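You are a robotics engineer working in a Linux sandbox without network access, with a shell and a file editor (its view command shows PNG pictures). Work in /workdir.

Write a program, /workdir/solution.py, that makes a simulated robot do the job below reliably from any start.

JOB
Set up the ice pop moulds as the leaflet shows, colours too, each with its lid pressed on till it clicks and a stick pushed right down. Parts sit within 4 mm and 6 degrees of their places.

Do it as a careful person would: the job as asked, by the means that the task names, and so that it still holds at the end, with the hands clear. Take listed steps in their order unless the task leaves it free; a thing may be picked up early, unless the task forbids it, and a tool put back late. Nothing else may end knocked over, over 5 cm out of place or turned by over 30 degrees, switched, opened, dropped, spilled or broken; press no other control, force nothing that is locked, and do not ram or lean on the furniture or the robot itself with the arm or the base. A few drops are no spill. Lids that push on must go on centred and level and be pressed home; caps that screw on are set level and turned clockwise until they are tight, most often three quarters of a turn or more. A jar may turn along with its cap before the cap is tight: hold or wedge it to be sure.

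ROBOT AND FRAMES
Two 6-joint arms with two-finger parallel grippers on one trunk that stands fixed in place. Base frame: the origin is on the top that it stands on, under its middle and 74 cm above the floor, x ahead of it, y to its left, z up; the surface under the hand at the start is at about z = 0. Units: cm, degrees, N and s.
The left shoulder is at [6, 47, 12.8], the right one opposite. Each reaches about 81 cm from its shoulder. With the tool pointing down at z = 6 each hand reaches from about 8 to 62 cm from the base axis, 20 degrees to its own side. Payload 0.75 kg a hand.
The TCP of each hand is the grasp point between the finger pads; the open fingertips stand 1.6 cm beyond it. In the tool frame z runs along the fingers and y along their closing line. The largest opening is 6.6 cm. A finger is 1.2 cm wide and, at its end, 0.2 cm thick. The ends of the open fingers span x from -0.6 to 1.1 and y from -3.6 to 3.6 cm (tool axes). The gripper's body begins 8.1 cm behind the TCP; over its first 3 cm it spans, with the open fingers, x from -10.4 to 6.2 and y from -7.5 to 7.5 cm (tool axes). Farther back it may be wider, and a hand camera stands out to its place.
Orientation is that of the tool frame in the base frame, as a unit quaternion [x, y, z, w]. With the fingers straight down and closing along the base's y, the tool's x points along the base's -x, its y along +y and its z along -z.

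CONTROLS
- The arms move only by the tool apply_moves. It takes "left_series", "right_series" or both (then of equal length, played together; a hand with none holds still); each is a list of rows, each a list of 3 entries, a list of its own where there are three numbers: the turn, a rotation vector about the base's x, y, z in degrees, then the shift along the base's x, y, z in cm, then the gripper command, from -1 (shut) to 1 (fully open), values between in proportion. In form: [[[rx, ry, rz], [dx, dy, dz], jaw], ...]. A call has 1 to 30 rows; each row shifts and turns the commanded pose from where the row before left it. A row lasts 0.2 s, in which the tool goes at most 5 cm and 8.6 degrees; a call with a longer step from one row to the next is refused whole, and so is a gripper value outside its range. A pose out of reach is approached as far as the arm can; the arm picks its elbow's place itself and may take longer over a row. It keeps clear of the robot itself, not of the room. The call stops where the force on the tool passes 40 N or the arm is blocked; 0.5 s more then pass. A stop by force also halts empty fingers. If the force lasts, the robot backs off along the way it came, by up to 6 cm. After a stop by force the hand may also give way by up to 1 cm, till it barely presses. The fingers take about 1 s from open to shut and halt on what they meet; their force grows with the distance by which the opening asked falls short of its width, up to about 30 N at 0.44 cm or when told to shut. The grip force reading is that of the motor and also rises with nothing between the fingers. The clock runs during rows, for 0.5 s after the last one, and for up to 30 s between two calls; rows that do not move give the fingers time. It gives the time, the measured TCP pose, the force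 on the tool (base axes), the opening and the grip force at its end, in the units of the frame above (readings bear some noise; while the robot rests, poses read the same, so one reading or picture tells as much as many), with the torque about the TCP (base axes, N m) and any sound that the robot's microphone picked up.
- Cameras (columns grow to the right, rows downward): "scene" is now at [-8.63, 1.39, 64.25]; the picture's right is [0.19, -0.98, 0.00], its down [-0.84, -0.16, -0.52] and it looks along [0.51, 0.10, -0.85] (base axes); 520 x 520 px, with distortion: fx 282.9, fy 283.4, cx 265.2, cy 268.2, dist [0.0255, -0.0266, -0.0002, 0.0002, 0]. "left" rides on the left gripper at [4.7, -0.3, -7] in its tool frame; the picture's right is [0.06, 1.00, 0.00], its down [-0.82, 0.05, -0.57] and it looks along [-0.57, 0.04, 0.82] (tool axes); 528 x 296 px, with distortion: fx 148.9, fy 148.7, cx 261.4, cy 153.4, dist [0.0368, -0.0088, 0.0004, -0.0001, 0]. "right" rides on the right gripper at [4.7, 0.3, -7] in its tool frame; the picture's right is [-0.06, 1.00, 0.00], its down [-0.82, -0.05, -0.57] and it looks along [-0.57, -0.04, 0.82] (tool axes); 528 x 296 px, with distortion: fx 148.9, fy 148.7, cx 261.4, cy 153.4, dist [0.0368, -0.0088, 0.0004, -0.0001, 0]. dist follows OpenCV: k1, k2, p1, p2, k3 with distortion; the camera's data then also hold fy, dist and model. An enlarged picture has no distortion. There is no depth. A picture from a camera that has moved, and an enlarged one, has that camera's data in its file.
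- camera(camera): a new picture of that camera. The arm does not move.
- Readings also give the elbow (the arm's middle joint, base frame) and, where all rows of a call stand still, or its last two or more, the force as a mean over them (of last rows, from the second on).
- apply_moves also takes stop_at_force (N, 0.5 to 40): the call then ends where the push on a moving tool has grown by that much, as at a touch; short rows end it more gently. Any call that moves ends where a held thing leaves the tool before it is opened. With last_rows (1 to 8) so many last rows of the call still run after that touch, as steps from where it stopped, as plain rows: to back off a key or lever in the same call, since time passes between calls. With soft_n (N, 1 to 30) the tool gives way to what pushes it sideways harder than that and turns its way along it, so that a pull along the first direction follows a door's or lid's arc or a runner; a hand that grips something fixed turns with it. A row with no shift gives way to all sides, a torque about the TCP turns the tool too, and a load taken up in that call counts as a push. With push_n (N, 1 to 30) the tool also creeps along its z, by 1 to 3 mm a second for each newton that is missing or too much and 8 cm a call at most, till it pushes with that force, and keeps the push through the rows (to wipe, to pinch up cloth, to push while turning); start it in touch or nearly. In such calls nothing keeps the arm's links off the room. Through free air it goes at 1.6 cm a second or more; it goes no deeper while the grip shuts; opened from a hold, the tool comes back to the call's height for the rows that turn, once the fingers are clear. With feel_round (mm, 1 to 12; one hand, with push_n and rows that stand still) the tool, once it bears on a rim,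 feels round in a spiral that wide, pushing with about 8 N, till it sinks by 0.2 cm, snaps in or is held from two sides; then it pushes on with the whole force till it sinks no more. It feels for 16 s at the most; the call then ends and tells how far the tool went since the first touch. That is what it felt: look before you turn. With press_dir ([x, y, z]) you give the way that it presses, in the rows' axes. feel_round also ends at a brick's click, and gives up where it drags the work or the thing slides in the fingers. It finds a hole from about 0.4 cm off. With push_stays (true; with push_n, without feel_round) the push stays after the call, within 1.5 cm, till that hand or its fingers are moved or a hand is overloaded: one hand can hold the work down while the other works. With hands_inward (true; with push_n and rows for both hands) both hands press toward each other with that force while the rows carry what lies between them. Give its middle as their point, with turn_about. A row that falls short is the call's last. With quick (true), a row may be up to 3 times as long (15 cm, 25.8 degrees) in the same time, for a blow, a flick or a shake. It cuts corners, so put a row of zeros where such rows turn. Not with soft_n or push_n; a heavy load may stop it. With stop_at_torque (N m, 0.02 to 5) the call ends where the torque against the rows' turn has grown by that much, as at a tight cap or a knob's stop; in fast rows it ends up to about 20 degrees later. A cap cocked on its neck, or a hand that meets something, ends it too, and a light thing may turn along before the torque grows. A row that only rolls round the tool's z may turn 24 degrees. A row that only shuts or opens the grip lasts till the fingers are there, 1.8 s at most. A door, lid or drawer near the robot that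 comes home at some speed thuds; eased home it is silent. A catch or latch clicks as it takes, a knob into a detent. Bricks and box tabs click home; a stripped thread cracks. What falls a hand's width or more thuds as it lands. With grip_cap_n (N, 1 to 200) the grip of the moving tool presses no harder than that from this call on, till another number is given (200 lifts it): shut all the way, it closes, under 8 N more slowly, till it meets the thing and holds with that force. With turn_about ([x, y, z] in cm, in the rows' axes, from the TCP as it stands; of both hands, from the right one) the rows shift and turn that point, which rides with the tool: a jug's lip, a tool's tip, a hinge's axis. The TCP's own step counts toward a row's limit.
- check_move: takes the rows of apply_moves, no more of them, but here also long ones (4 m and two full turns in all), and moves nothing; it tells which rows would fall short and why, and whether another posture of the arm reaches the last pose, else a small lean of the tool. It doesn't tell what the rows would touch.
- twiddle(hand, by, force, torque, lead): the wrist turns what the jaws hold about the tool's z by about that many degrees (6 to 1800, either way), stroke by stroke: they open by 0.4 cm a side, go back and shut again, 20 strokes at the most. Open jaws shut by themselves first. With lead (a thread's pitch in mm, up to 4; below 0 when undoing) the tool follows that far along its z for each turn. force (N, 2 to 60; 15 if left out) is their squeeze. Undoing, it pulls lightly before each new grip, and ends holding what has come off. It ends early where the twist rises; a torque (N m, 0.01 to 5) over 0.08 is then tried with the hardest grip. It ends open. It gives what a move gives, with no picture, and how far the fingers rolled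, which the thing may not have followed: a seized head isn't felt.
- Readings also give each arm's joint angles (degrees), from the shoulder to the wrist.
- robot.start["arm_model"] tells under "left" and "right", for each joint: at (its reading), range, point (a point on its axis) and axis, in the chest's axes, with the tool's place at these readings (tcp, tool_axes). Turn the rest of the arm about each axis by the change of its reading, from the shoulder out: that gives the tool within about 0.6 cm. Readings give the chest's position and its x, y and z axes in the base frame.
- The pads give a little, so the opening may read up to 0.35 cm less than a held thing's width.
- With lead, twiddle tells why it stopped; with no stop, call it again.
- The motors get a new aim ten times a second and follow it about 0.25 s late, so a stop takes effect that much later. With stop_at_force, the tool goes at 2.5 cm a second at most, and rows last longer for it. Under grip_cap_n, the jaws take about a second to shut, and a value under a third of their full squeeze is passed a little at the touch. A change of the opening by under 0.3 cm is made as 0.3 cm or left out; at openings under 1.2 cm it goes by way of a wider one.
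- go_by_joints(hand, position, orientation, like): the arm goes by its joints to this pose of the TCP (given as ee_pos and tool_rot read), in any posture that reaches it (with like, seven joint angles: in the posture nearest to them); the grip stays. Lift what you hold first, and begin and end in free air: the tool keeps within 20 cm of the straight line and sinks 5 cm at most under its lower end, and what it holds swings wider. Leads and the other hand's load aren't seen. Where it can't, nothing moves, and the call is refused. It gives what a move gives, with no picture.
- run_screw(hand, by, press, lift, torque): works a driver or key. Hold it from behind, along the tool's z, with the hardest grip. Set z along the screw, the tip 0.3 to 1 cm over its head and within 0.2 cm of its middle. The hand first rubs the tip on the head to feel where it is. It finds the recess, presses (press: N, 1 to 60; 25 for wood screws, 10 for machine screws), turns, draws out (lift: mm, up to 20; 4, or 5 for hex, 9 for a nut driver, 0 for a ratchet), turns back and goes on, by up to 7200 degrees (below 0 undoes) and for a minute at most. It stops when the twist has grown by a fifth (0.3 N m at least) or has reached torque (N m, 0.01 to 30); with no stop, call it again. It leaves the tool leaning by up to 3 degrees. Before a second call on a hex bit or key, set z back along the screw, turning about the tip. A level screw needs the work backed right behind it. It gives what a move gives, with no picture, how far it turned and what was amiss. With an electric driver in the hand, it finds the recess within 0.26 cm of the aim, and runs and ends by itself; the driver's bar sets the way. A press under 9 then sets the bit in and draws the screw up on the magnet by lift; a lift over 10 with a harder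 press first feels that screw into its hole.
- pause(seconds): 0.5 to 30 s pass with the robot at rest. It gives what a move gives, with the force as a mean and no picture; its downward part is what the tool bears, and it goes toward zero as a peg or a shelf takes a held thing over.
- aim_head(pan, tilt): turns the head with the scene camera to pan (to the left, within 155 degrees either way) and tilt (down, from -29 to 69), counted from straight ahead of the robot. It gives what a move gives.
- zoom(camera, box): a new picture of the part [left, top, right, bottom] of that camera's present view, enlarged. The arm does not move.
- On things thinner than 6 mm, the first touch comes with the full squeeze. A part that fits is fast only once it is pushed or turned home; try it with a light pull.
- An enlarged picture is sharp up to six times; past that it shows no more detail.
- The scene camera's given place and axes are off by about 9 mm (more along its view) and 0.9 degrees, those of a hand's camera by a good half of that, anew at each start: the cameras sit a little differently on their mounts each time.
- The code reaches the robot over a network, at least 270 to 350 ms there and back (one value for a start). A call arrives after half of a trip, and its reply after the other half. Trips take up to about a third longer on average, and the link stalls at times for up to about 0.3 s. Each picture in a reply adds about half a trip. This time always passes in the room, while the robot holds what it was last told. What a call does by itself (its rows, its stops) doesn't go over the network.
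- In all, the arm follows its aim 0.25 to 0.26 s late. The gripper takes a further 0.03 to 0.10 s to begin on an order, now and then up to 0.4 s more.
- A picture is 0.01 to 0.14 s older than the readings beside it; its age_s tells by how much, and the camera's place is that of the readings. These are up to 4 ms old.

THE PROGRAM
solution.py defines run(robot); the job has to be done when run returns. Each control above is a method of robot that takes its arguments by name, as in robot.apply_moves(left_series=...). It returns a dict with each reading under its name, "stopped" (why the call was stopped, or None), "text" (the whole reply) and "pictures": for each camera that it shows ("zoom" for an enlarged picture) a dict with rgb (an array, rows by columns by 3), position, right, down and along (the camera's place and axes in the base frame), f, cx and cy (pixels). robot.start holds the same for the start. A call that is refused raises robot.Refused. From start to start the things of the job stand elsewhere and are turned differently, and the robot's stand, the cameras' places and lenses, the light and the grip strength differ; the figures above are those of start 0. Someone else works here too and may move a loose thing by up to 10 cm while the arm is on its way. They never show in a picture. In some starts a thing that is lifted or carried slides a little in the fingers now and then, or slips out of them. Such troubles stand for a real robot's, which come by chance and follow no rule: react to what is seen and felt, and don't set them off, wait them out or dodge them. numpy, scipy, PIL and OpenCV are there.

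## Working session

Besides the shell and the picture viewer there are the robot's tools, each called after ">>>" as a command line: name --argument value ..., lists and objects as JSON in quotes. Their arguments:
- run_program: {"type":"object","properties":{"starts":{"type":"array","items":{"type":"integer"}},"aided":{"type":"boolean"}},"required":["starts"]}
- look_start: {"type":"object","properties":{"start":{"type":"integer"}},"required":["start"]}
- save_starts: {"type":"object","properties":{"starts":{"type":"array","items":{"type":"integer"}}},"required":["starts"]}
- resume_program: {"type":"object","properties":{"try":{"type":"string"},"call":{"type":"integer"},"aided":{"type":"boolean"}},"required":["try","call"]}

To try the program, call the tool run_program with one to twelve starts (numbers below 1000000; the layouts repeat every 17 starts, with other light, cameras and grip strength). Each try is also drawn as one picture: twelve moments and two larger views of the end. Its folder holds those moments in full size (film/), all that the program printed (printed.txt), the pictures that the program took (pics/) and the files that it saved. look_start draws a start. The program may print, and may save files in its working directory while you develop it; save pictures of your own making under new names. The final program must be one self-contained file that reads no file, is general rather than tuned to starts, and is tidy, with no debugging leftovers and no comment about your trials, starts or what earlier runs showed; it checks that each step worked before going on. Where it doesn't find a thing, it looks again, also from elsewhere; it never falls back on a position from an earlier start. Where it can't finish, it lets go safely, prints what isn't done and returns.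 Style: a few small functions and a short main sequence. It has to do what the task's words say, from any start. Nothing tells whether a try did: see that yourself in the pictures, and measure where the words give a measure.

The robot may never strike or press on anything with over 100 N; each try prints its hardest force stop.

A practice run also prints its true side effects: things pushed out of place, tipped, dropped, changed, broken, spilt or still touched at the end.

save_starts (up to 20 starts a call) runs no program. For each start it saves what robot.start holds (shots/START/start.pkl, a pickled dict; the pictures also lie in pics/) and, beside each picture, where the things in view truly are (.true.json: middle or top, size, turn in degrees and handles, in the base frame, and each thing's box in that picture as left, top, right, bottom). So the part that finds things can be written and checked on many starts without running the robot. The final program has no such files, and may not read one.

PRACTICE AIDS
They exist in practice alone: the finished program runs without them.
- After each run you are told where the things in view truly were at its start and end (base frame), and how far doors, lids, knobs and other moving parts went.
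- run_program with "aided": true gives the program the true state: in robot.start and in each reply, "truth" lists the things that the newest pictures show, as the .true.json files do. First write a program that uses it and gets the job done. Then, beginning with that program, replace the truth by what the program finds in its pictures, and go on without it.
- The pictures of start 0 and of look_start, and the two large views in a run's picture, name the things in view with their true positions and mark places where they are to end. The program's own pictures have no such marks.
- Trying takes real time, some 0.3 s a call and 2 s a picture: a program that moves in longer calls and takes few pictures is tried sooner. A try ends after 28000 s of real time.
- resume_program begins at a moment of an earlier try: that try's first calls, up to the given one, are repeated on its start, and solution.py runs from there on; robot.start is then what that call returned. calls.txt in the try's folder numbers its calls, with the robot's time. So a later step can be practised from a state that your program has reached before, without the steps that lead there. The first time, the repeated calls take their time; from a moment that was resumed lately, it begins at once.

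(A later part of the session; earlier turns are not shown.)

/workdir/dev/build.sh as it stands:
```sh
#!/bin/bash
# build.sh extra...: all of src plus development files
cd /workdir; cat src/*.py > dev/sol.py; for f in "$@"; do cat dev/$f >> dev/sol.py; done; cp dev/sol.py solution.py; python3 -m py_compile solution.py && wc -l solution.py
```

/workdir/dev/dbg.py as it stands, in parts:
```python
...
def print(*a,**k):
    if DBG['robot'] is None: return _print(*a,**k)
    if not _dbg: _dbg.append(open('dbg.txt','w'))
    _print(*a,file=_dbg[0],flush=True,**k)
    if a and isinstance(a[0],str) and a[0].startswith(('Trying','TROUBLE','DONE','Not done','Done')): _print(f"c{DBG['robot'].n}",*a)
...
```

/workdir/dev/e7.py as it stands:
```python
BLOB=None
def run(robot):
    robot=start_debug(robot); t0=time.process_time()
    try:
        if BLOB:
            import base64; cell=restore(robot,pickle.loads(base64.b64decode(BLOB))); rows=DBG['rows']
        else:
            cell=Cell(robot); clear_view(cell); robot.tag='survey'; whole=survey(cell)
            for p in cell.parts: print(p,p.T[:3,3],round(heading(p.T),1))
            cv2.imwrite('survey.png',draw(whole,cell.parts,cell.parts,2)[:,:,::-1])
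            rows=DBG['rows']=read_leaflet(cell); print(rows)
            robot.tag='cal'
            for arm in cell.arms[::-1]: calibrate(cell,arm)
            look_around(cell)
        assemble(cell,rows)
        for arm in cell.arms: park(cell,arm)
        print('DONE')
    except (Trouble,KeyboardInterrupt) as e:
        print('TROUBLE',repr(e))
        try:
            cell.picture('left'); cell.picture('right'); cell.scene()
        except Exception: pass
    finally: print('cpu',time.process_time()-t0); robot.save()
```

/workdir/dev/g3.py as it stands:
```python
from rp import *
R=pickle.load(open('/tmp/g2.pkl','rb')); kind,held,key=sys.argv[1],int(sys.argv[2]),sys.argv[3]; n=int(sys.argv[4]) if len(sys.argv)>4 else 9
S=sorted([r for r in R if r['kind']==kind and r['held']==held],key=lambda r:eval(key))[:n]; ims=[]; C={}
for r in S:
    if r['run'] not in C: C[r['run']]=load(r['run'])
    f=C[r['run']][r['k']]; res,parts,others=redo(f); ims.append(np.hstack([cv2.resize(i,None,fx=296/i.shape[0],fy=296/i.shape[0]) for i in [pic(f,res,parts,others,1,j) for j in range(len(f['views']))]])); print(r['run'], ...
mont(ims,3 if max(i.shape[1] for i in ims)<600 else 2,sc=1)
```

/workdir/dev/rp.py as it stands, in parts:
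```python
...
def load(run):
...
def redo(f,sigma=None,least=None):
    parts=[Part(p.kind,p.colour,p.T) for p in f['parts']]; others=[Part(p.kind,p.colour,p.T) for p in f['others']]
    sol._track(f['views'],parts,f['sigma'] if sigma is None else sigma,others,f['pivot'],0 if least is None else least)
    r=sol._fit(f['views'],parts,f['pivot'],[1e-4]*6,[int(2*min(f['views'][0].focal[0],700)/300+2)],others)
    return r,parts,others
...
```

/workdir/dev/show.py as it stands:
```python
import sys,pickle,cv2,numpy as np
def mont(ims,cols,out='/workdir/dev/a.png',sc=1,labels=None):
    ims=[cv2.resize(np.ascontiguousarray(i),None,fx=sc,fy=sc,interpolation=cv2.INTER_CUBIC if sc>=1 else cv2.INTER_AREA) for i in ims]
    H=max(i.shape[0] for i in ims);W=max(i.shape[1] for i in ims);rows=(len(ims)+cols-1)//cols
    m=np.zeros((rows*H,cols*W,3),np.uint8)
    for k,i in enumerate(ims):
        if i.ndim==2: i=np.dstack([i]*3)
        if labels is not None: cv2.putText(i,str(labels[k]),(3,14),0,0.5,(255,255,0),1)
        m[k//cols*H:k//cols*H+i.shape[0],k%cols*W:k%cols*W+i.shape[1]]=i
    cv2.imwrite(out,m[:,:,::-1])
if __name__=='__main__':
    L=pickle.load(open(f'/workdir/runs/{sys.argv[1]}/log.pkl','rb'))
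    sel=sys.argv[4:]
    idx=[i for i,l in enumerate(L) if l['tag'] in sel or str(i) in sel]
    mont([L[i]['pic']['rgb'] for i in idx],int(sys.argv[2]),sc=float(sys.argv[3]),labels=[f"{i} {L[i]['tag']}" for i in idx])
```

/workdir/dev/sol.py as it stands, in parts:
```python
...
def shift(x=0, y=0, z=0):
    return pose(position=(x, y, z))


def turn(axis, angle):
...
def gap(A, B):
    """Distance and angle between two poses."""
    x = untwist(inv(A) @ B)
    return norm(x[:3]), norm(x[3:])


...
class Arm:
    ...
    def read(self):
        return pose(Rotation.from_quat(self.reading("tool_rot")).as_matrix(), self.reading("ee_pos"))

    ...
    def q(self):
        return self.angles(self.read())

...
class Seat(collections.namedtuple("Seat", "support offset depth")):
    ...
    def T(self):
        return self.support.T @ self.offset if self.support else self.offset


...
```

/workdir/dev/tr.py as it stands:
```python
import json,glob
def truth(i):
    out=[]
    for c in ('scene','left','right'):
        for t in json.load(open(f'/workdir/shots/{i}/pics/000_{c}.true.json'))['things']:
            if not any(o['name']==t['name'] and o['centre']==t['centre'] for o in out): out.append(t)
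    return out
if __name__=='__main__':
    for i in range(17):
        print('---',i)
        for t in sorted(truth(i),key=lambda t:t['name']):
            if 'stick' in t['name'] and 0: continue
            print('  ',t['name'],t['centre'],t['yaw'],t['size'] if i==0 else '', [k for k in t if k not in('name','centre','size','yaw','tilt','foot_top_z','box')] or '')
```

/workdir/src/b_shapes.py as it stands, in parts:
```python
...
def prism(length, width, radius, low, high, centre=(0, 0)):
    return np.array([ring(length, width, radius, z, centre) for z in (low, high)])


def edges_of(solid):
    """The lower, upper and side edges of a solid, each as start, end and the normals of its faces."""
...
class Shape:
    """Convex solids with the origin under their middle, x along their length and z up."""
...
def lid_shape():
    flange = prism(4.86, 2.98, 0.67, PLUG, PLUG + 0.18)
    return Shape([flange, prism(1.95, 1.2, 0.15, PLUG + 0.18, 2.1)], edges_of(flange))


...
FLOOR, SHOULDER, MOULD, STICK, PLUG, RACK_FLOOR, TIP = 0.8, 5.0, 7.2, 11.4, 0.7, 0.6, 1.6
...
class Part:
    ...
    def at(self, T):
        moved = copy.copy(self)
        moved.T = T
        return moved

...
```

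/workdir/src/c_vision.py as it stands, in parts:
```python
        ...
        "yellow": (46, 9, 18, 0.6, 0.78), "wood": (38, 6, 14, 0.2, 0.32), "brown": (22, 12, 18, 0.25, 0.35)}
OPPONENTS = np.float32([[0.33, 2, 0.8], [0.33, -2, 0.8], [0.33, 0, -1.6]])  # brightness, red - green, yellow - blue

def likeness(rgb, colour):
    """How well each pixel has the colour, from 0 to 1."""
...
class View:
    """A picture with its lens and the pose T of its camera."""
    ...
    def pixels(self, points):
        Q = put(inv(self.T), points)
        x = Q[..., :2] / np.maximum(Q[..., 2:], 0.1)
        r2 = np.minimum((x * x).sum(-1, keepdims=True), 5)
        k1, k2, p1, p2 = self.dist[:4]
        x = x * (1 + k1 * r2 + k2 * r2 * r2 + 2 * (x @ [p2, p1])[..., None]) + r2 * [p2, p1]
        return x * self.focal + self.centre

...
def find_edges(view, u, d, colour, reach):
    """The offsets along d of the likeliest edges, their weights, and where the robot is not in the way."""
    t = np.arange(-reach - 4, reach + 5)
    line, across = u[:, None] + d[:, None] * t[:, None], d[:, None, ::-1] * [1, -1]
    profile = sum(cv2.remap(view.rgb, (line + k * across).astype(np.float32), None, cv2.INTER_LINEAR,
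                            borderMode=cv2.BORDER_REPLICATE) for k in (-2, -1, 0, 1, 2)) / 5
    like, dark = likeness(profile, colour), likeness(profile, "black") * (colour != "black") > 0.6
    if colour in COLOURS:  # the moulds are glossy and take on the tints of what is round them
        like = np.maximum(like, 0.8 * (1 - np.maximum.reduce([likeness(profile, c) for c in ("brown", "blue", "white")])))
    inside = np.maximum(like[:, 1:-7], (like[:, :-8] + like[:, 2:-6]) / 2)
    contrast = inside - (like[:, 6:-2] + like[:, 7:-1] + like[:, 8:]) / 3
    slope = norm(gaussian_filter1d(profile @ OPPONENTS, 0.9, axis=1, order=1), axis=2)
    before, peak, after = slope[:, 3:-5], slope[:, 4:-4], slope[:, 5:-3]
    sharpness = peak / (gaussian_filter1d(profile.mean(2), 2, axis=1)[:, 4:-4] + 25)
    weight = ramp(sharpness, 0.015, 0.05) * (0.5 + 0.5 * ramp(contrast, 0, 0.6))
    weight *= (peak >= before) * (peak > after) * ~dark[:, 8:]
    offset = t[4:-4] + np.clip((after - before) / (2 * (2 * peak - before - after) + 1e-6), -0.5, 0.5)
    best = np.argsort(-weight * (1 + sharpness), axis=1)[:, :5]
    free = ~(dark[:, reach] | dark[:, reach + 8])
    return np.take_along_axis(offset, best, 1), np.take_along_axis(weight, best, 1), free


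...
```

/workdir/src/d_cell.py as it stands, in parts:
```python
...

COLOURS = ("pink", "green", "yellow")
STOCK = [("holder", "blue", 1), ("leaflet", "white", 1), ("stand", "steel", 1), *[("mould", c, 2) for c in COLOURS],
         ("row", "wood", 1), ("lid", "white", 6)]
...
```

View /workdir/dev/a.png

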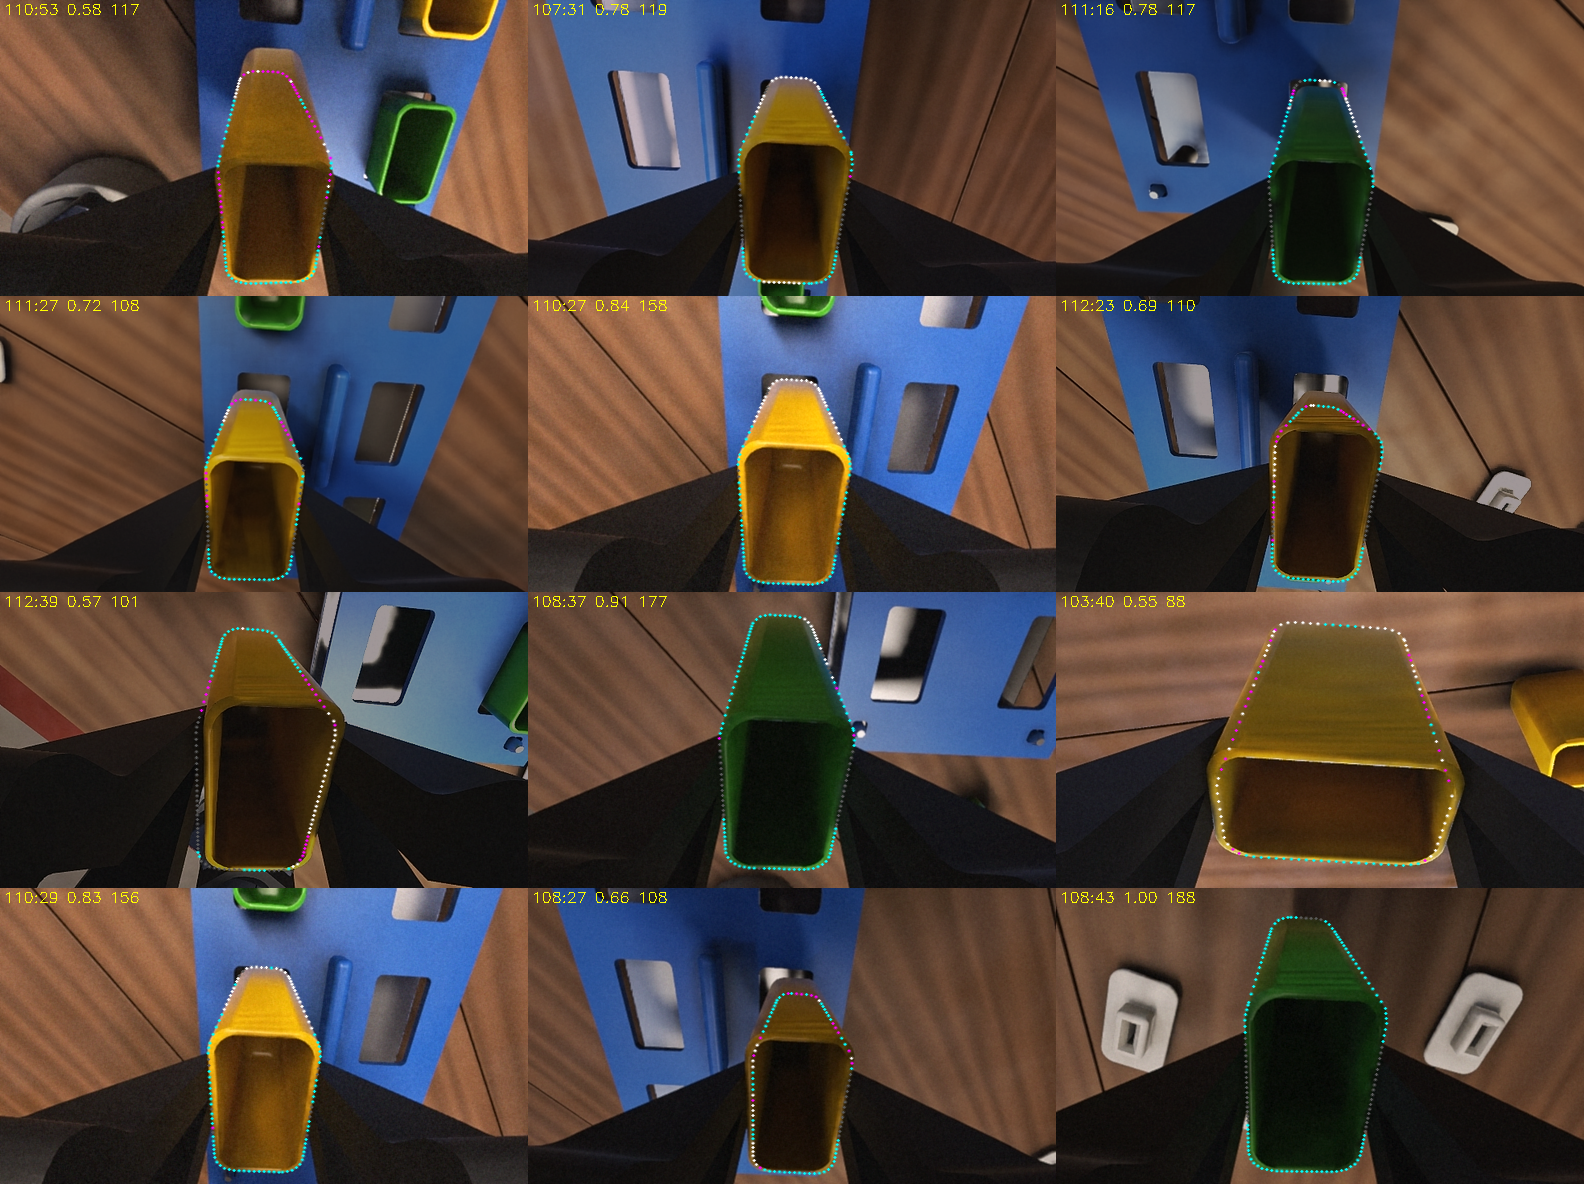

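```bash
cd /workdir; python3 - <<'EOF'
s=open('src/c_vision.py').read()
s=s.replace('''[likeness(profile, c) for c in ("brown", "blue", "white")])))''','''[likeness(profile, c) for c in BACKDROPS])))''')
s=s.replace('''OPPONENTS =''','''COLOURS, BACKDROPS = ("pink", "green", "yellow"), ("brown", "blue", "white", "black")
OPPONENTS =''')
s=s.replace("weight *= (peak >= before) * (peak > after) * ~dark[:, 8:]","weight *= (peak >= before) * (peak > after) * ~(dark[:, 8:] & (contrast < 0.3))")
open('src/c_vision.py','w').write(s)
s=open('src/d_cell.py').read().replace('COLOURS = ("pink", "green", "yellow")\n',''); open('src/d_cell.py','w').write(s)
EOF
dev/build.sh dbg.py e7.py; cd dev;  python3 g2.py 021 017; python3 g3.py mould 1 "r['share']+('017' in r['run'])" 12
```

```text
1391 solution.py
('asm', np.False_) 222 share pct [0.62 0.65 0.74 0.9 ] old [0.51 0.61 0.72 0.87] t 0.19
     diff rms [0.02 0.01 0.02 0.08 0.05 0.08] max [0.07 0.03 0.06 0.23 0.23 0.37]
('asm', np.True_) 197 share pct [0.59 0.68 0.76 0.92] old [0.57 0.63 0.74 0.89] t 0.17
     diff rms [0.02 0.01 0.02 0.09 0.07 0.11] max [0.08 0.05 0.08 0.34 0.3  0.44]
('fingers', np.False_) 36 share pct [0.78 0.81 0.85 0.95] old [0.73 0.75 0.76 0.81] t 0.01
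     diff rms [0.02 0.   0.05 0.   0.   0.01] max [0.02 0.   0.05 0.   0.   0.01]
('holder', np.False_) 56 share pct [0.33 0.84 0.9  0.99] old [0.24 0.48 0.68 0.98] t 0.06
     diff rms [0.01 0.01 0.01 0.1  0.08 0.03] max [0.04 0.03 0.02 0.42 0.18 0.1 ]
('holder', np.True_) 81 share pct [0.9  0.92 0.96 0.98] old [0.75 0.79 0.87 0.91] t 0.05
     diff rms [0.01 0.02 0.01 0.13 0.05 0.04] max [0.02 0.04 0.02 0.26 0.18 0.1 ]
('lid', np.False_) 241 share pct [0.   0.96 0.99 1.  ] old [0.   0.63 0.98 1.  ] t 0.04
     diff rms [0.01 0.   0.01 0.03 0.04 0.06] max [0.07 0.02 0.09 0.22 0.28 0.4 ]
('lid', np.True_) 109 share pct [0.81 0.86 0.89 0.99] old [0.72 0.75 0.78 0.98] t 0.04
     diff rms [0.02 0.   0.03 0.11 1.17 0.11] max [0.08 0.01 0.16 0.38 6.39 0.48]
('mould', np.False_) 201 share pct [0.93 0.94 0.97 1.  ] old [0.77 0.81 0.88 0.98] t 0.04
     diff rms [0.02 0.01 0.03 0.1  0.13 0.07] max [0.12 0.06 0.09 0.5  1.02 0.23]
('mould', np.True_) 200 share pct [0.7  0.76 0.8  0.94] old [0.36 0.38 0.6  0.87] t 0.05
     diff rms [0.02 0.01 0.03 0.34 0.57 0.14] max [0.04 0.02 0.09 1.29 2.37 0.56]
('stand', np.False_) 12 share pct [0.83 0.84 0.89 0.96] old [0.64 0.66 0.72 0.87] t 0.04
     diff rms [0.02 0.01 0.03 0.01 0.04 0.06] max [0.05 0.03 0.05 0.01 0.06 0.12]
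('stick', np.False_) 93 share pct [0.69 0.72 0.85 0.96] old [0.44 0.5  0.79 0.94] t 0.03
     diff rms [0.07 0.06 0.01 0.29 0.31 1.  ] max [0.26 0.19 0.03 0.94 1.05 2.87]
('stick', np.True_) 103 share pct [0.5  0.53 0.74 0.87] old [0.34 0.36 0.66 0.84] t 0.09
     diff rms [0.04 0.01 0.06 0.15 0.79 0.37] max [0.13 0.05 0.21 0.5  4.88 0.88]
021_start112 39 0.38 [ 0.04  0.09  0.05  1.59 -3.27  0.33] 0.74 [-0.07  0.2   0.16  2.64 -2.36 -1.64]
021_start103 35 0.47 [-0.04  0.    0.01  0.03  0.43  0.04] 0.77 [-0.04  0.02  0.03  0.39  0.21  0.23]
021_start103 27 0.5 [-0.06 -0.01  0.08  0.07 -1.79  0.05] 0.78 [-0.02  0.01  0.03  0.28  0.07 -0.01]
021_start103 30 0.41 [-0.03 -0.01  0.02 -0.04  0.06  0.04] 0.79 [ 0.03  0.02 -0.06 -0.02  1.91 -0.01]
021_start103 40 0.37 [-0.    0.01  0.09  0.    0.15 -0.  ] 0.81 [-0.01  0.01  0.02 -0.    0.17  0.07]
021_start103 22 0.49 [ 0.01  0.    0.01 -0.08 -1.14  0.05] 0.82 [ 0.01  0.01  0.01  0.01 -0.04  0.03]
021_start108 34 0.73 [-0.04  0.   -0.03  0.11  2.11 -0.09] 0.83 [-0.09  0.01 -0.01  1.47  2.7  -0.19]
021_start112 40 0.36 [ 0.27 -0.12 -1.13 -0.25 -4.77  2.39] 0.84 [-0.07  0.2   0.15  2.75 -2.05 -1.52]
021_start108 68 0.8 [-0.01 -0.   -0.    0.04  0.04 -0.08] 0.86 [-0.03 -0.    0.03  0.16  0.08 -0.1 ]
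021_start104 36 0.64 [ 0.01  0.01 -0.    0.17 -0.02 -0.06] 0.86 [-0.    0.01  0.01  0.3   0.11 -0.26]
021_start3 28 0.77 [-0.01  0.    0.02  0.15  0.01  0.04] 0.87 [-0.03  0.02  0.04  0.26  0.16 -0.4 ]
021_start102 36 0.68 [-0.02 -0.   -0.01 -0.03  0.11 -0.21] 0.87 [-0.02  0.01  0.01 -0.03  0.16 -0.43]
```

View /workdir/dev/a.png

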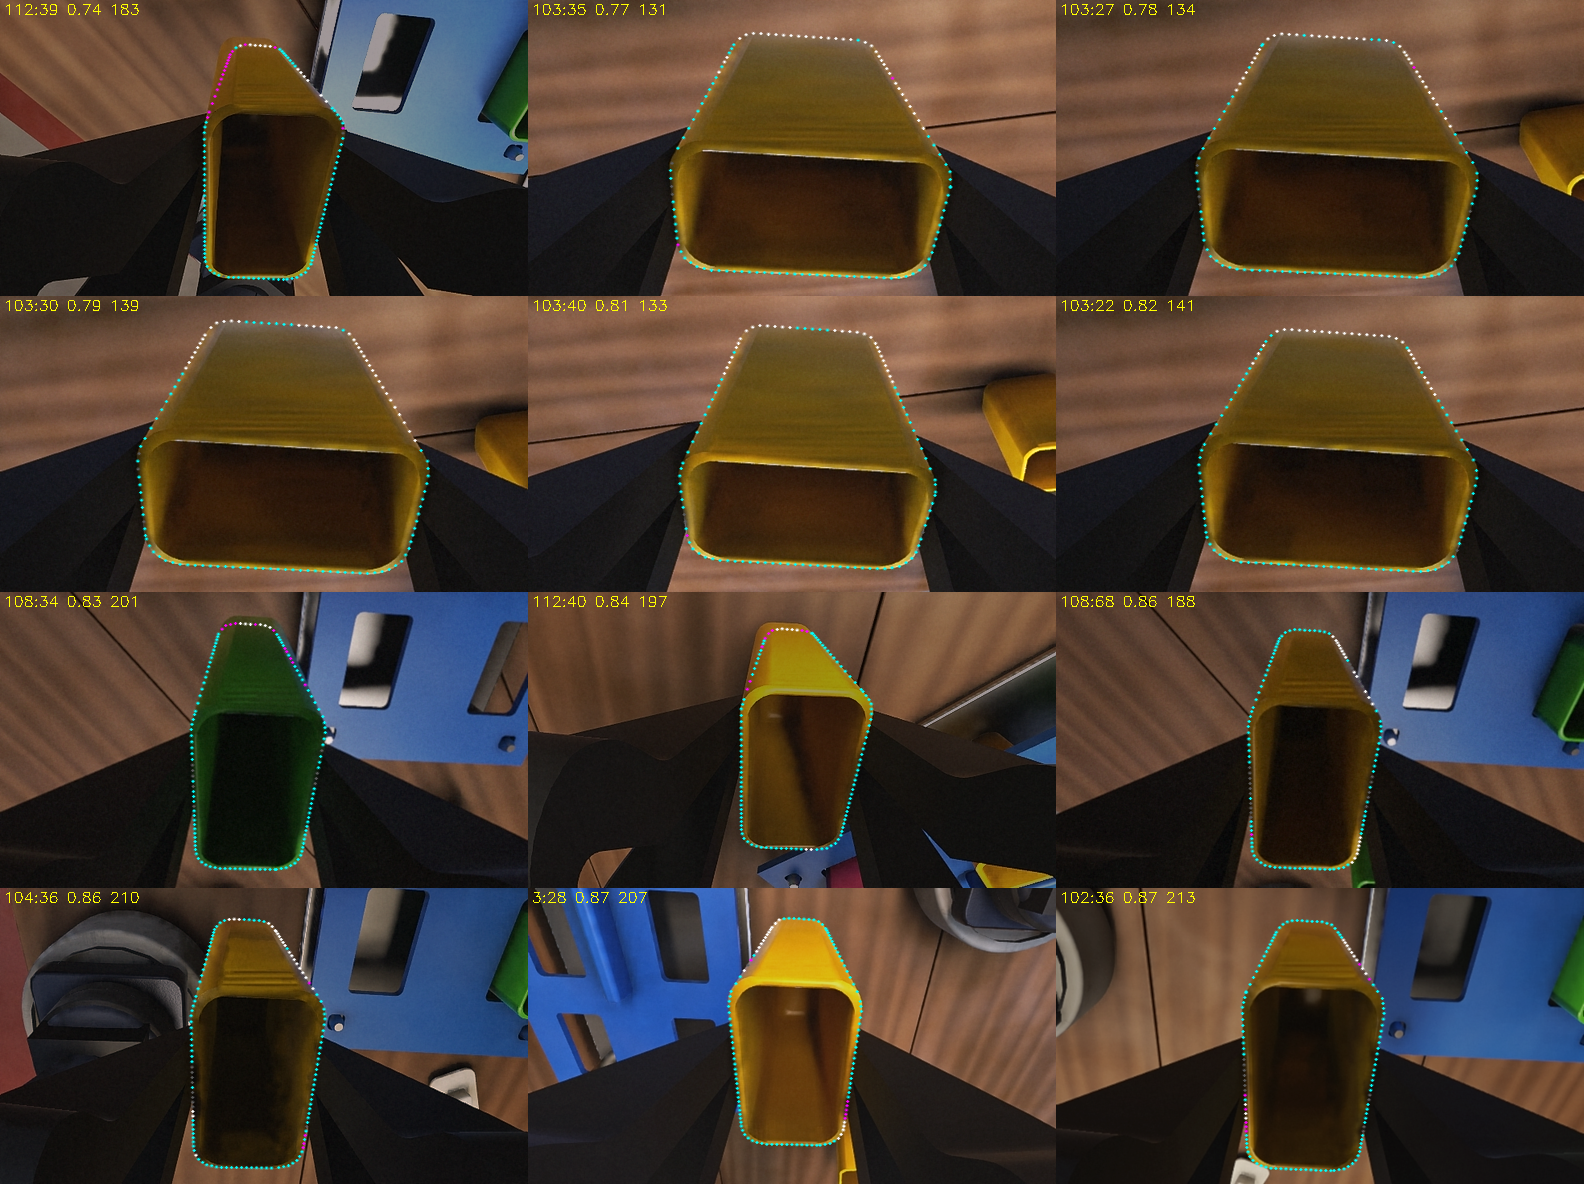

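```bash
cd /workdir/dev; python3 g3.py lid 1 "-abs(r['new'][4]-r['old'][4])" 6; cp a.png b.png; python3 g3.py stick 1 "-abs(r['new'][4]-r['old'][4])" 8
```

```text
021_start103 95 0.94 [ 0.01 -0.    0.   -0.06  0.01 -0.07] 0.92 [ 0.09 -0.01 -0.16 -0.22 -6.38 -0.15]
021_start103 97 0.91 [ 0.   -0.01 -0.02 -0.01 -0.05 -0.03] 0.92 [ 0.08 -0.01 -0.17 -0.23 -6.12 -0.19]
021_start103 93 0.86 [ 0.03 -0.06  0.01  0.01 -0.17 -0.26] 0.81 [ 0.1  -0.07 -0.13 -0.31 -6.02 -0.34]
021_start3 93 0.77 [ 0.02  0.01 -0.07 -0.01 -0.06  0.01] 0.99 [ 0.13  0.01 -0.17  0.05 -3.99  0.07]
021_start3 91 0.72 [ 0.01 -0.   -0.12  0.03  0.41 -0.01] 0.89 [ 0.14  0.   -0.28  0.02 -3.3   0.1 ]
021_start103 104 0.86 [ 0.01 -0.   -0.    0.01  0.12 -0.07] 0.91 [-0.02 -0.    0.05 -0.13  1.68 -0.31]
021_start104 148 0.61 [ 0.38  0.23  0.1  -0.56  5.67  1.87] 0.8 [ 0.53  0.25 -0.49 -0.76  0.05 -0.94]
021_start104 135 0.81 [-0.22 -0.03  0.21  1.16 -5.1   1.59] 0.89 [-0.09 -0.05  0.07  0.62 -0.02  1.45]
021_start104 159 0.81 [-0.19 -0.02  0.24  0.92 -5.24  1.59] 0.84 [-0.02 -0.04 -0.04 -0.34 -0.2   0.27]
021_start104 143 0.91 [-0.19 -0.03  0.23  1.08 -5.13  1.56] 0.87 [-0.06 -0.05  0.08  0.57 -0.25  1.39]
021_start104 139 0.46 [ 0.06 -0.02 -0.07 -0.11  0.94  0.05] 0.58 [ 0.3  -0.01 -0.02  0.03 -2.64 -0.  ]
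021_start112 165 0.81 [ 0.02  0.01  0.01 -0.02  1.09  0.04] 0.82 [-0.18 -0.03  0.22  1.01 -2.32  1.56]
021_start103 181 0.8 [-0.31 -0.2   1.16 -1.41  2.52 -0.43] 0.93 [ 0.03 -0.09 -0.03 -0.21 -0.56  0.17]
021_start104 163 0.45 [ 0.12 -0.02 -0.01 -0.51  0.28  0.06] 0.51 [ 0.31 -0.04 -0.17 -0.79 -2.52 -0.61]
```

View /workdir/dev/b.png

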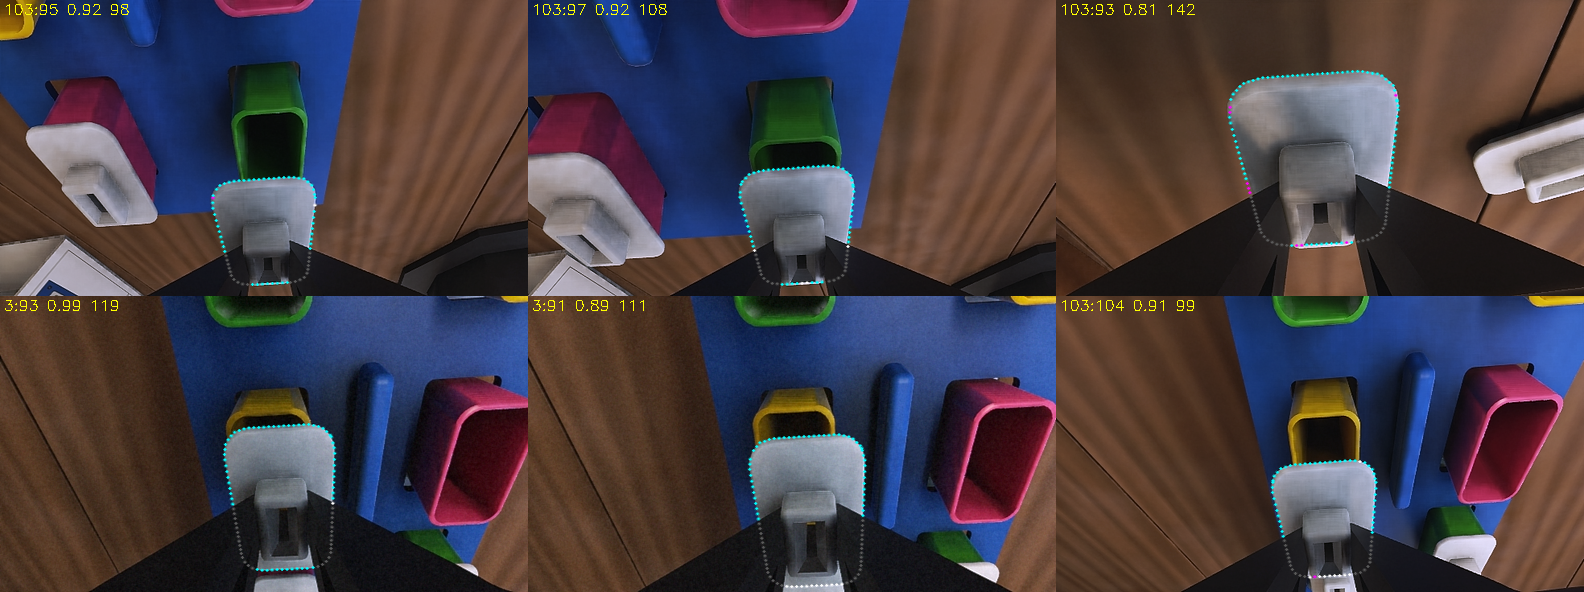

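```bash
cd /workdir; python3 - <<'EOF'
s=open('src/b_shapes.py').read()
s=s.replace('''    flange = prism(4.86, 2.98, 0.67, PLUG, PLUG + 0.18)
    return Shape([flange, prism(1.95, 1.2, 0.15, PLUG + 0.18, 2.1)], edges_of(flange))''','''    flange, boss = prism(4.86, 2.98, 0.67, PLUG, PLUG + 0.18), prism(1.95, 1.2, 0.15, PLUG + 0.18, 2.1)
    return Shape([flange, boss], edges_of(flange) + edges_of(boss)[1:2])''')
open('src/b_shapes.py','w').write(s)
EOF
dev/build.sh dbg.py e7.py; cd dev; cp a.png b.png; K=lid python3 g2.py 021;  python3 g3.py lid 1 "-abs(r['new'][4]-r['old'][4])" 6
```

```text
1391 solution.py
('lid', np.False_) 226 share pct [0.17 0.77 0.79 0.85] old [0.   0.8  0.98 1.  ] t 0.04
     diff rms [0.01 0.01 0.02 0.29 0.08 0.07] max [0.07 0.03 0.09 1.35 0.39 0.4 ]
('lid', np.True_) 96 share pct [0.79 0.8  0.82 0.89] old [0.72 0.75 0.78 0.97] t 0.05
     diff rms [0.01 0.03 0.03 0.65 0.51 0.3 ] max [0.05 0.07 0.08 1.77 1.77 0.77]
021_start3 93 0.77 [ 0.02  0.01 -0.07 -0.01 -0.06  0.01] 0.9 [ 0.13  0.04 -0.16  0.7  -4.04 -0.3 ]
021_start103 119 0.81 [-0.01 -0.    0.04 -0.01 -0.05 -0.07] 0.84 [-0.09 -0.01  0.14 -0.01  3.17  0.07]
021_start3 91 0.72 [ 0.01 -0.   -0.12  0.03  0.41 -0.01] 0.79 [-0.03  0.02 -0.11  0.54  2.57  0.04]
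021_start112 76 0.93 [ 0.04  0.01 -0.07 -0.03 -3.3   0.18] 0.89 [ 0.   -0.02 -0.01 -0.78 -1.53  0.55]
021_start112 118 1.0 [-0.01  0.   -0.02 -0.03  0.27  0.05] 0.9 [-0.05  0.01 -0.08 -0.11  1.8   0.05]
021_start103 104 0.86 [ 0.01 -0.   -0.    0.01  0.12 -0.07] 0.82 [-0.03  0.02  0.07  0.22  1.51 -0.55]
```

View /workdir/dev/a.png

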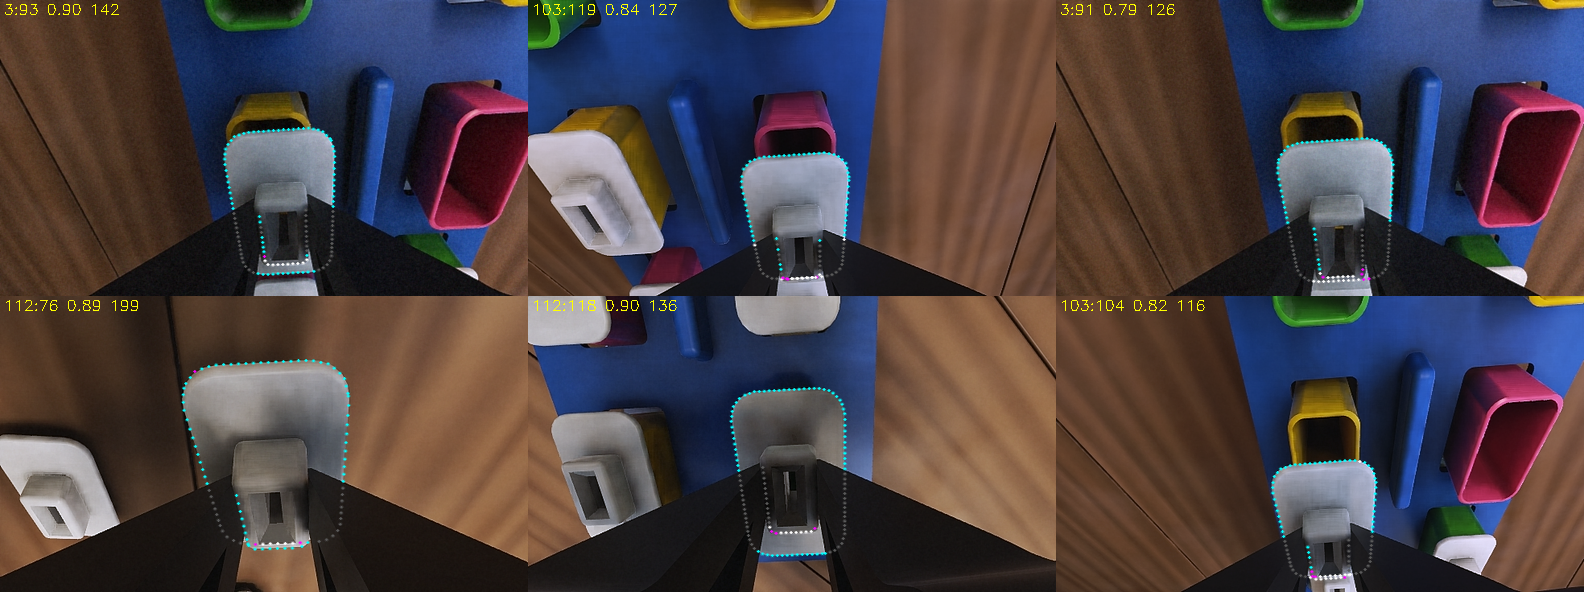

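```bash
cd /workdir; python3 - <<'EOF'
s=open('src/b_shapes.py').read()
s=s.replace("edges_of(flange) + edges_of(boss)[1:2])","edges_of(flange))")
open('src/b_shapes.py','w').write(s)
EOF
dev/build.sh dbg.py e7.py; cd dev; cat > g4.py <<'EOF'
import os; os.environ['OMP_NUM_THREADS']='1'; os.environ['OPENBLAS_NUM_THREADS']='1'
from rp import *
import glob, multiprocessing as mp
def work(run):
    F=load(run); out=[]; rng=np.random.default_rng(1)
    for k,f in F.items():
        p=f['parts'][0]
        if len(f['parts'])>1 or p.kind=='fingers' or gap(f['pivot'],p.T)[1]>1 or f['share']<.8 or f['sigma'][0]<.2 or rng.random()<.5: continue
        r0,(good,),_=redo(f); a=rng.uniform(0,7); dist=rng.choice([.7,1.2,2,3,5]); g=dict(f); T=shift(dist*np.cos(a),dist*np.sin(a))@p.T@turn('z',rng.normal()*8); g['parts']=[p.at(T)]; g['pivot']=T
        r,(q,),_=redo(g); out.append((p.kind,f['sigma'][0],dist,r.share if r.count>=20 else 0,norm(q.middle-good.middle),run,k))
    return out
if __name__=='__main__':
    runs=[os.path.basename(r) for p in sys.argv[1:] for r in sorted(glob.glob(f'/workdir/runs/{p}*'))]
    R=[r for o in mp.Pool().map(work,runs,1) for r in o]
    for kind in sorted({r[0] for r in R}):
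        S=[r for r in R if r[0]==kind]; print(kind,'right',np.sort([r[3] for r in S if r[4]<.4])[:8],'wrong',np.sort([r[3] for r in S if r[4]>=.4])[::-1][:12])
        print('   found by dist',{d:f"{sum(r[4]<.4 for r in S if r[2]==d)}/{sum(r[2]==d for r in S)}" for d in (.7,1.2,2,3,5)})
EOF
python3 g4.py 021 017; python3 fake.py $(cd ../runs; ls -d 017*) 014_start3 014_start7 014_start12 014_start13
```

```text
1391 solution.py
holder right [0.97 0.98 0.99 0.99 0.99 0.99 0.99 0.99] wrong []
   found by dist {0.7: '9/9', 1.2: '0/0', 2: '0/0', 3: '0/0', 5: '0/0'}
lid right [0.26 0.37 0.41 0.61 0.68 0.8  0.83 0.85] wrong [0.51 0.48 0.47 0.42 0.41 0.37 0.37 0.35 0.34 0.3  0.3  0.27]
   found by dist {0.7: '5/5', 1.2: '6/7', 2: '4/12', 3: '0/12', 5: '0/37'}
mould right [0.89 0.93 0.93 0.94 0.94 0.95 0.95 0.96] wrong [0.45 0.41 0.4  0.36 0.31 0.29 0.24 0.24 0.23 0.22 0.21 0.21]
   found by dist {0.7: '21/21', 1.2: '17/17', 2: '0/2', 3: '0/11', 5: '0/16'}
stand right [0.94 0.95 0.95 0.95 0.96 0.96 0.96 0.97] wrong []
   found by dist {0.7: '9/9', 1.2: '0/0', 2: '0/0', 3: '0/0', 5: '0/0'}
stick right [0.54 0.93 0.96] wrong [1.   0.76 0.69 0.48 0.46 0.43 0.27 0.25 0.22 0.17 0.17 0.17]
   found by dist {0.7: '2/2', 1.2: '1/1', 2: '0/2', 3: '0/7', 5: '0/8'}
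017_start102 n 16 rms 0.10 max 0.23 scale 1.001 {'holder': 1, 'leaflet': 1, 'stand': 1, 'mould': 6, 'lid': 6, 'rack': 1, 'stick': 6} [ 0.   -0.12 -0.21 -0.01 -0.68  0.32] zooms 16 11.1
017_start103 n 16 rms 0.09 max 0.19 scale 1.001 {'holder': 1, 'leaflet': 1, 'stand': 1, 'mould': 6, 'lid': 6, 'rack': 1, 'stick': 6} [ 0.   -0.06 -0.1  -0.2  -0.2   0.11] zooms 17 11.2
017_start104 n 16 rms 0.11 max 0.20 scale 1.002 {'holder': 1, 'leaflet': 1, 'stand': 1, 'mould': 6, 'lid': 6, 'rack': 1, 'stick': 6} [ 0.   -0.11 -0.16  0.12 -0.26  0.17] zooms 17 11.0
017_start105 n 16 rms 0.10 max 0.26 scale 1.001 {'holder': 1, 'leaflet': 1, 'stand': 1, 'mould': 6, 'lid': 6, 'rack': 1, 'stick': 6} [ 0.    0.    0.01 -0.15 -0.06  0.04] zooms 18 12.2
017_start106 n 16 rms 0.10 max 0.24 scale 1.002 {'holder': 1, 'leaflet': 1, 'stand': 1, 'mould': 6, 'lid': 6, 'rack': 1, 'stick': 6} [-0.   -0.4  -0.53 -0.89  0.44 -0.35] zooms 16 13.1
017_start107 n 16 rms 0.09 max 0.16 scale 1.001 {'holder': 1, 'leaflet': 1, 'stand': 1, 'mould': 6, 'lid': 6, 'rack': 1, 'stick': 6} [-0.   -0.46 -1.65 -0.7  -0.72  0.33] zooms 16 11.1
017_start108 n 15 rms 0.10 max 0.22 scale 1.000 {'holder': 1, 'leaflet': 1, 'stand': 1, 'mould': 5, 'lid': 6, 'rack': 1, 'stick': 6} [ 0.   -0.21 -0.38 -0.24  0.89 -0.38] zooms 15 9.9
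017_start110 n 16 rms 0.11 max 0.22 scale 1.002 {'holder': 1, 'leaflet': 1, 'stand': 1, 'mould': 6, 'lid': 6, 'rack': 1, 'stick': 6} [-0.   -0.05 -0.08  0.18 -0.07  0.04] zooms 17 12.5
017_start111 n 16 rms 0.11 max 0.21 scale 1.002 {'holder': 1, 'leaflet': 1, 'stand': 1, 'mould': 6, 'lid': 6, 'rack': 1, 'stick': 6} [ 0.   -0.21 -0.41 -0.89  0.13 -0.07] zooms 17 12.0
017_start112 n 16 rms 0.10 max 0.22 scale 1.001 {'holder': 1, 'leaflet': 1, 'stand': 1, 'mould': 6, 'lid': 6, 'rack': 1, 'stick': 6} [ 0.    0.14  0.18 -0.67 -0.29  0.21] zooms 17 12.3
017_start116 n 16 rms 0.11 max 0.25 scale 1.002 {'holder': 1, 'leaflet': 1, 'stand': 1, 'mould': 6, 'lid': 6, 'rack': 1, 'stick': 6} [ 0.    0.17  0.29 -0.48  0.11 -0.06] zooms 17 12.6
017_start117 n 16 rms 0.11 max 0.27 scale 1.001 {'holder': 1, 'leaflet': 1, 'stand': 1, 'mould': 6, 'lid': 6, 'rack': 1, 'stick': 6} [-0.    0.44  0.93  0.01 -0.01  0.01] zooms 19 14.0
014_start3 n 15 rms 0.11 max 0.28 scale 1.002 {'holder': 1, 'leaflet': 1, 'stand': 1, 'mould': 6, 'lid': 6, 'rack': 1, 'stick': 6} [ 0.   -0.22 -0.32  0.55 -0.01  0.01] zooms 17 12.8
014_start7 n 16 rms 0.09 max 0.21 scale 1.000 {'holder': 1, 'leaflet': 1, 'stand': 1, 'mould': 6, 'lid': 6, 'rack': 1, 'stick': 6} [-0.    0.22  0.41  0.43  0.31 -0.18] zooms 17 11.5
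014_start12 n 16 rms 0.13 max 0.29 scale 1.001 {'holder': 1, 'leaflet': 1, 'stand': 1, 'mould': 6, 'lid': 6, 'rack': 1, 'stick': 6} [-0.   -0.15 -0.25 -0.48 -0.04  0.02] zooms 17 11.9
014_start13 n 16 rms 0.13 max 0.28 scale 1.003 {'holder': 1, 'leaflet': 1, 'stand': 1, 'mould': 6, 'lid': 6, 'rack': 1, 'stick': 6} [ 0.    0.23  0.58 -0.62 -0.67  0.26] zooms 16 10.6
```

```bash
cd /workdir/dev; python3 - <<'EOF'
from rp import *
L=pickle.load(open('/workdir/runs/021_start108/log.pkl','rb'))
S=[l for l in L if 412<l['n']<448]; print([(l['n'],l['cam'],l['box'] is not None) for l in S])
w=[l for l in S if l['cam']=='scene' and l['box'] is None][0]
im=w['pic']['rgb'].copy(); v=View(w['pic'],1); cv2.circle(im,tuple(v.pixels([18.1,65.8,3.6]).astype(int)),12,(0,255,255),1)
ims=[im[130:426]]
for l in S:
    if l['cam']=='left' and l['box'] is None:
        im=l['pic']['rgb'].copy(); v=View(l['pic'],1); cv2.circle(im,tuple(v.pixels([18.1,65.8,3.6]).astype(int)),25,(0,255,255),1); ims.append(im)
mont(ims,3)
from tr import truth
for s in range(17):
    T=truth(s); print(s,[(t['name'][:9],t['centre'][:2]) for t in T if (abs(t['centre'][1])>52 or t['centre'][0]<6) and 'leaf' not in t['name']][:5], len([t for t in T if 'mould' in t['name'] or 'stick' in t['name']]))
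EOF
```

```text
[(413, 'left', False), (414, 'right', False), (417, 'scene', False), (418, 'scene', True), (419, 'scene', True), (420, 'scene', True), (421, 'scene', True), (422, 'scene', True), (423, 'scene', True), (424, 'scene', True), (425, 'scene', True), (426, 'scene', True), (427, 'scene', True), (428, 'scene', True), (429, 'scene', True), (430, 'scene', True), (432, 'left', False), (434, 'left', False), (436, 'left', False), (438, 'left', False), (441, 'right', False), (443, 'right', False), (445, 'right', False), (447, 'right', False)]
0 [('pink ice ', [26.5, 52.2])] 16
1 [] 16
2 [] 16
3 [] 16
4 [] 16
5 [] 16
6 [('pink ice ', [18.1, 65.8])] 16
7 [] 16
8 [] 16
9 [('pink ice ', [26.1, 60.4])] 16
10 [] 16
11 [] 16
12 [] 16
13 [('pink ice ', [0.1, 27.3]), ('yellow ic', [1.7, 13.9]), ('mould lid', [5.7, -10.8])] 16
14 [] 16
15 [('pink ice ', [29.1, 53.5])] 16
16 [('ice pop s', [52.9, -55.3])] 16
```

View /workdir/dev/a.png

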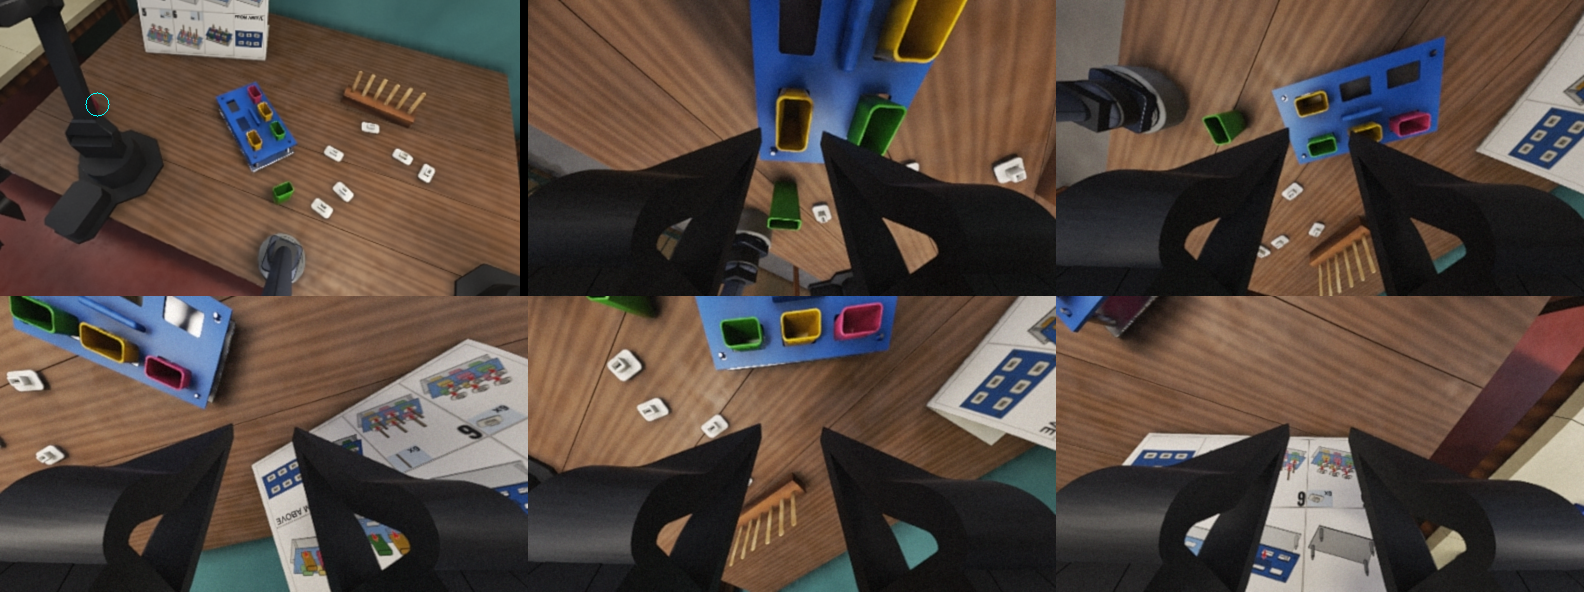

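```bash
cd /workdir/dev; cat > mv.py <<'EOF'
import pickle,sys,glob,numpy as np
from numpy.linalg import norm
for run in [r for p in sys.argv[1:] for r in sorted(glob.glob(f'/workdir/runs/{p}*'))]:
    L=pickle.load(open(run+'/log.pkl','rb')); last=None
    for l in L:
        if not l['truth'] or l['cam']=='scene': continue
        if last is not None and last['cam']==l['cam'] and l['n']-last['n']<8:
            ee=np.array(l['state'][l['cam']+'_ee_pos']); e0=np.array(last['state'][l['cam']+'_ee_pos'])
            for t in last['truth']:
                c=np.array(t['centre'])
                if c[2]>3.7 or norm(c[:2]-ee[:2])>3 or l['state'][l['cam']+'_grip_force']>8 and l['state'][l['cam']+'_grip_width']<2.1 or 'stand' in t['name']: continue
                same=[u for u in l['truth'] if u['name']==t['name']]; 
                if same:
                    u=min(same,key=lambda u:norm(c[:2]-u['centre'][:2])); d=norm(c[:2]-u['centre'][:2])
                    if d>.6: print(run[-12:],last['n'],l['n'],t['name'],c,t['yaw'],'->',u['centre'],u['yaw'],u.get('tilt'),'ee z',e0[2],ee[2])
        last=l
EOF
python3 mv.py 021 017 014; python3 - <<'EOF'
import pickle
L=pickle.load(open('/workdir/runs/021_start104/log.pkl','rb'))
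for l in L:
    if 260<=l['n']<=273: print(l['n'],l['cam'],l['state']['left_ee_pos'],[(t['centre'],t['yaw'],t.get('tilt')) for t in l['truth'] if 'lid' in t['name']])
EOF
```

```text
021_start103 62 64 mould holder [49.9  0.1  1.2] -89.0 -> [45.6, 4.6, 1.2] -89.0 0 ee z 7.94 5.72
260 left [20.06, 18.37, 13.99] [([21.5, -6.3, 1.1], 115.0, 0), ([26.4, -22.8, 1.1], 70.0, 0)]
262 left [21.91, -6.53, 8.12] [([21.5, -6.3, 1.1], 115.0, 0), ([26.4, -22.8, 1.1], 70.0, 0)]
264 left [21.76, -6.5, 5.89] [([21.5, -6.3, 1.1], 115.0, 0), ([26.4, -22.8, 1.1], 70.0, 0)]
271 left [21.71, -6.32, 2.78] [([21.1, -6.5, 1.3], 115.0, 11), ([26.4, -22.8, 1.1], 70.0, 0)]
272 right [21.71, -6.32, 2.78] [([21.1, -6.5, 1.3], 115.0, 11), ([26.4, -22.8, 1.1], 70.0, 0)]
```

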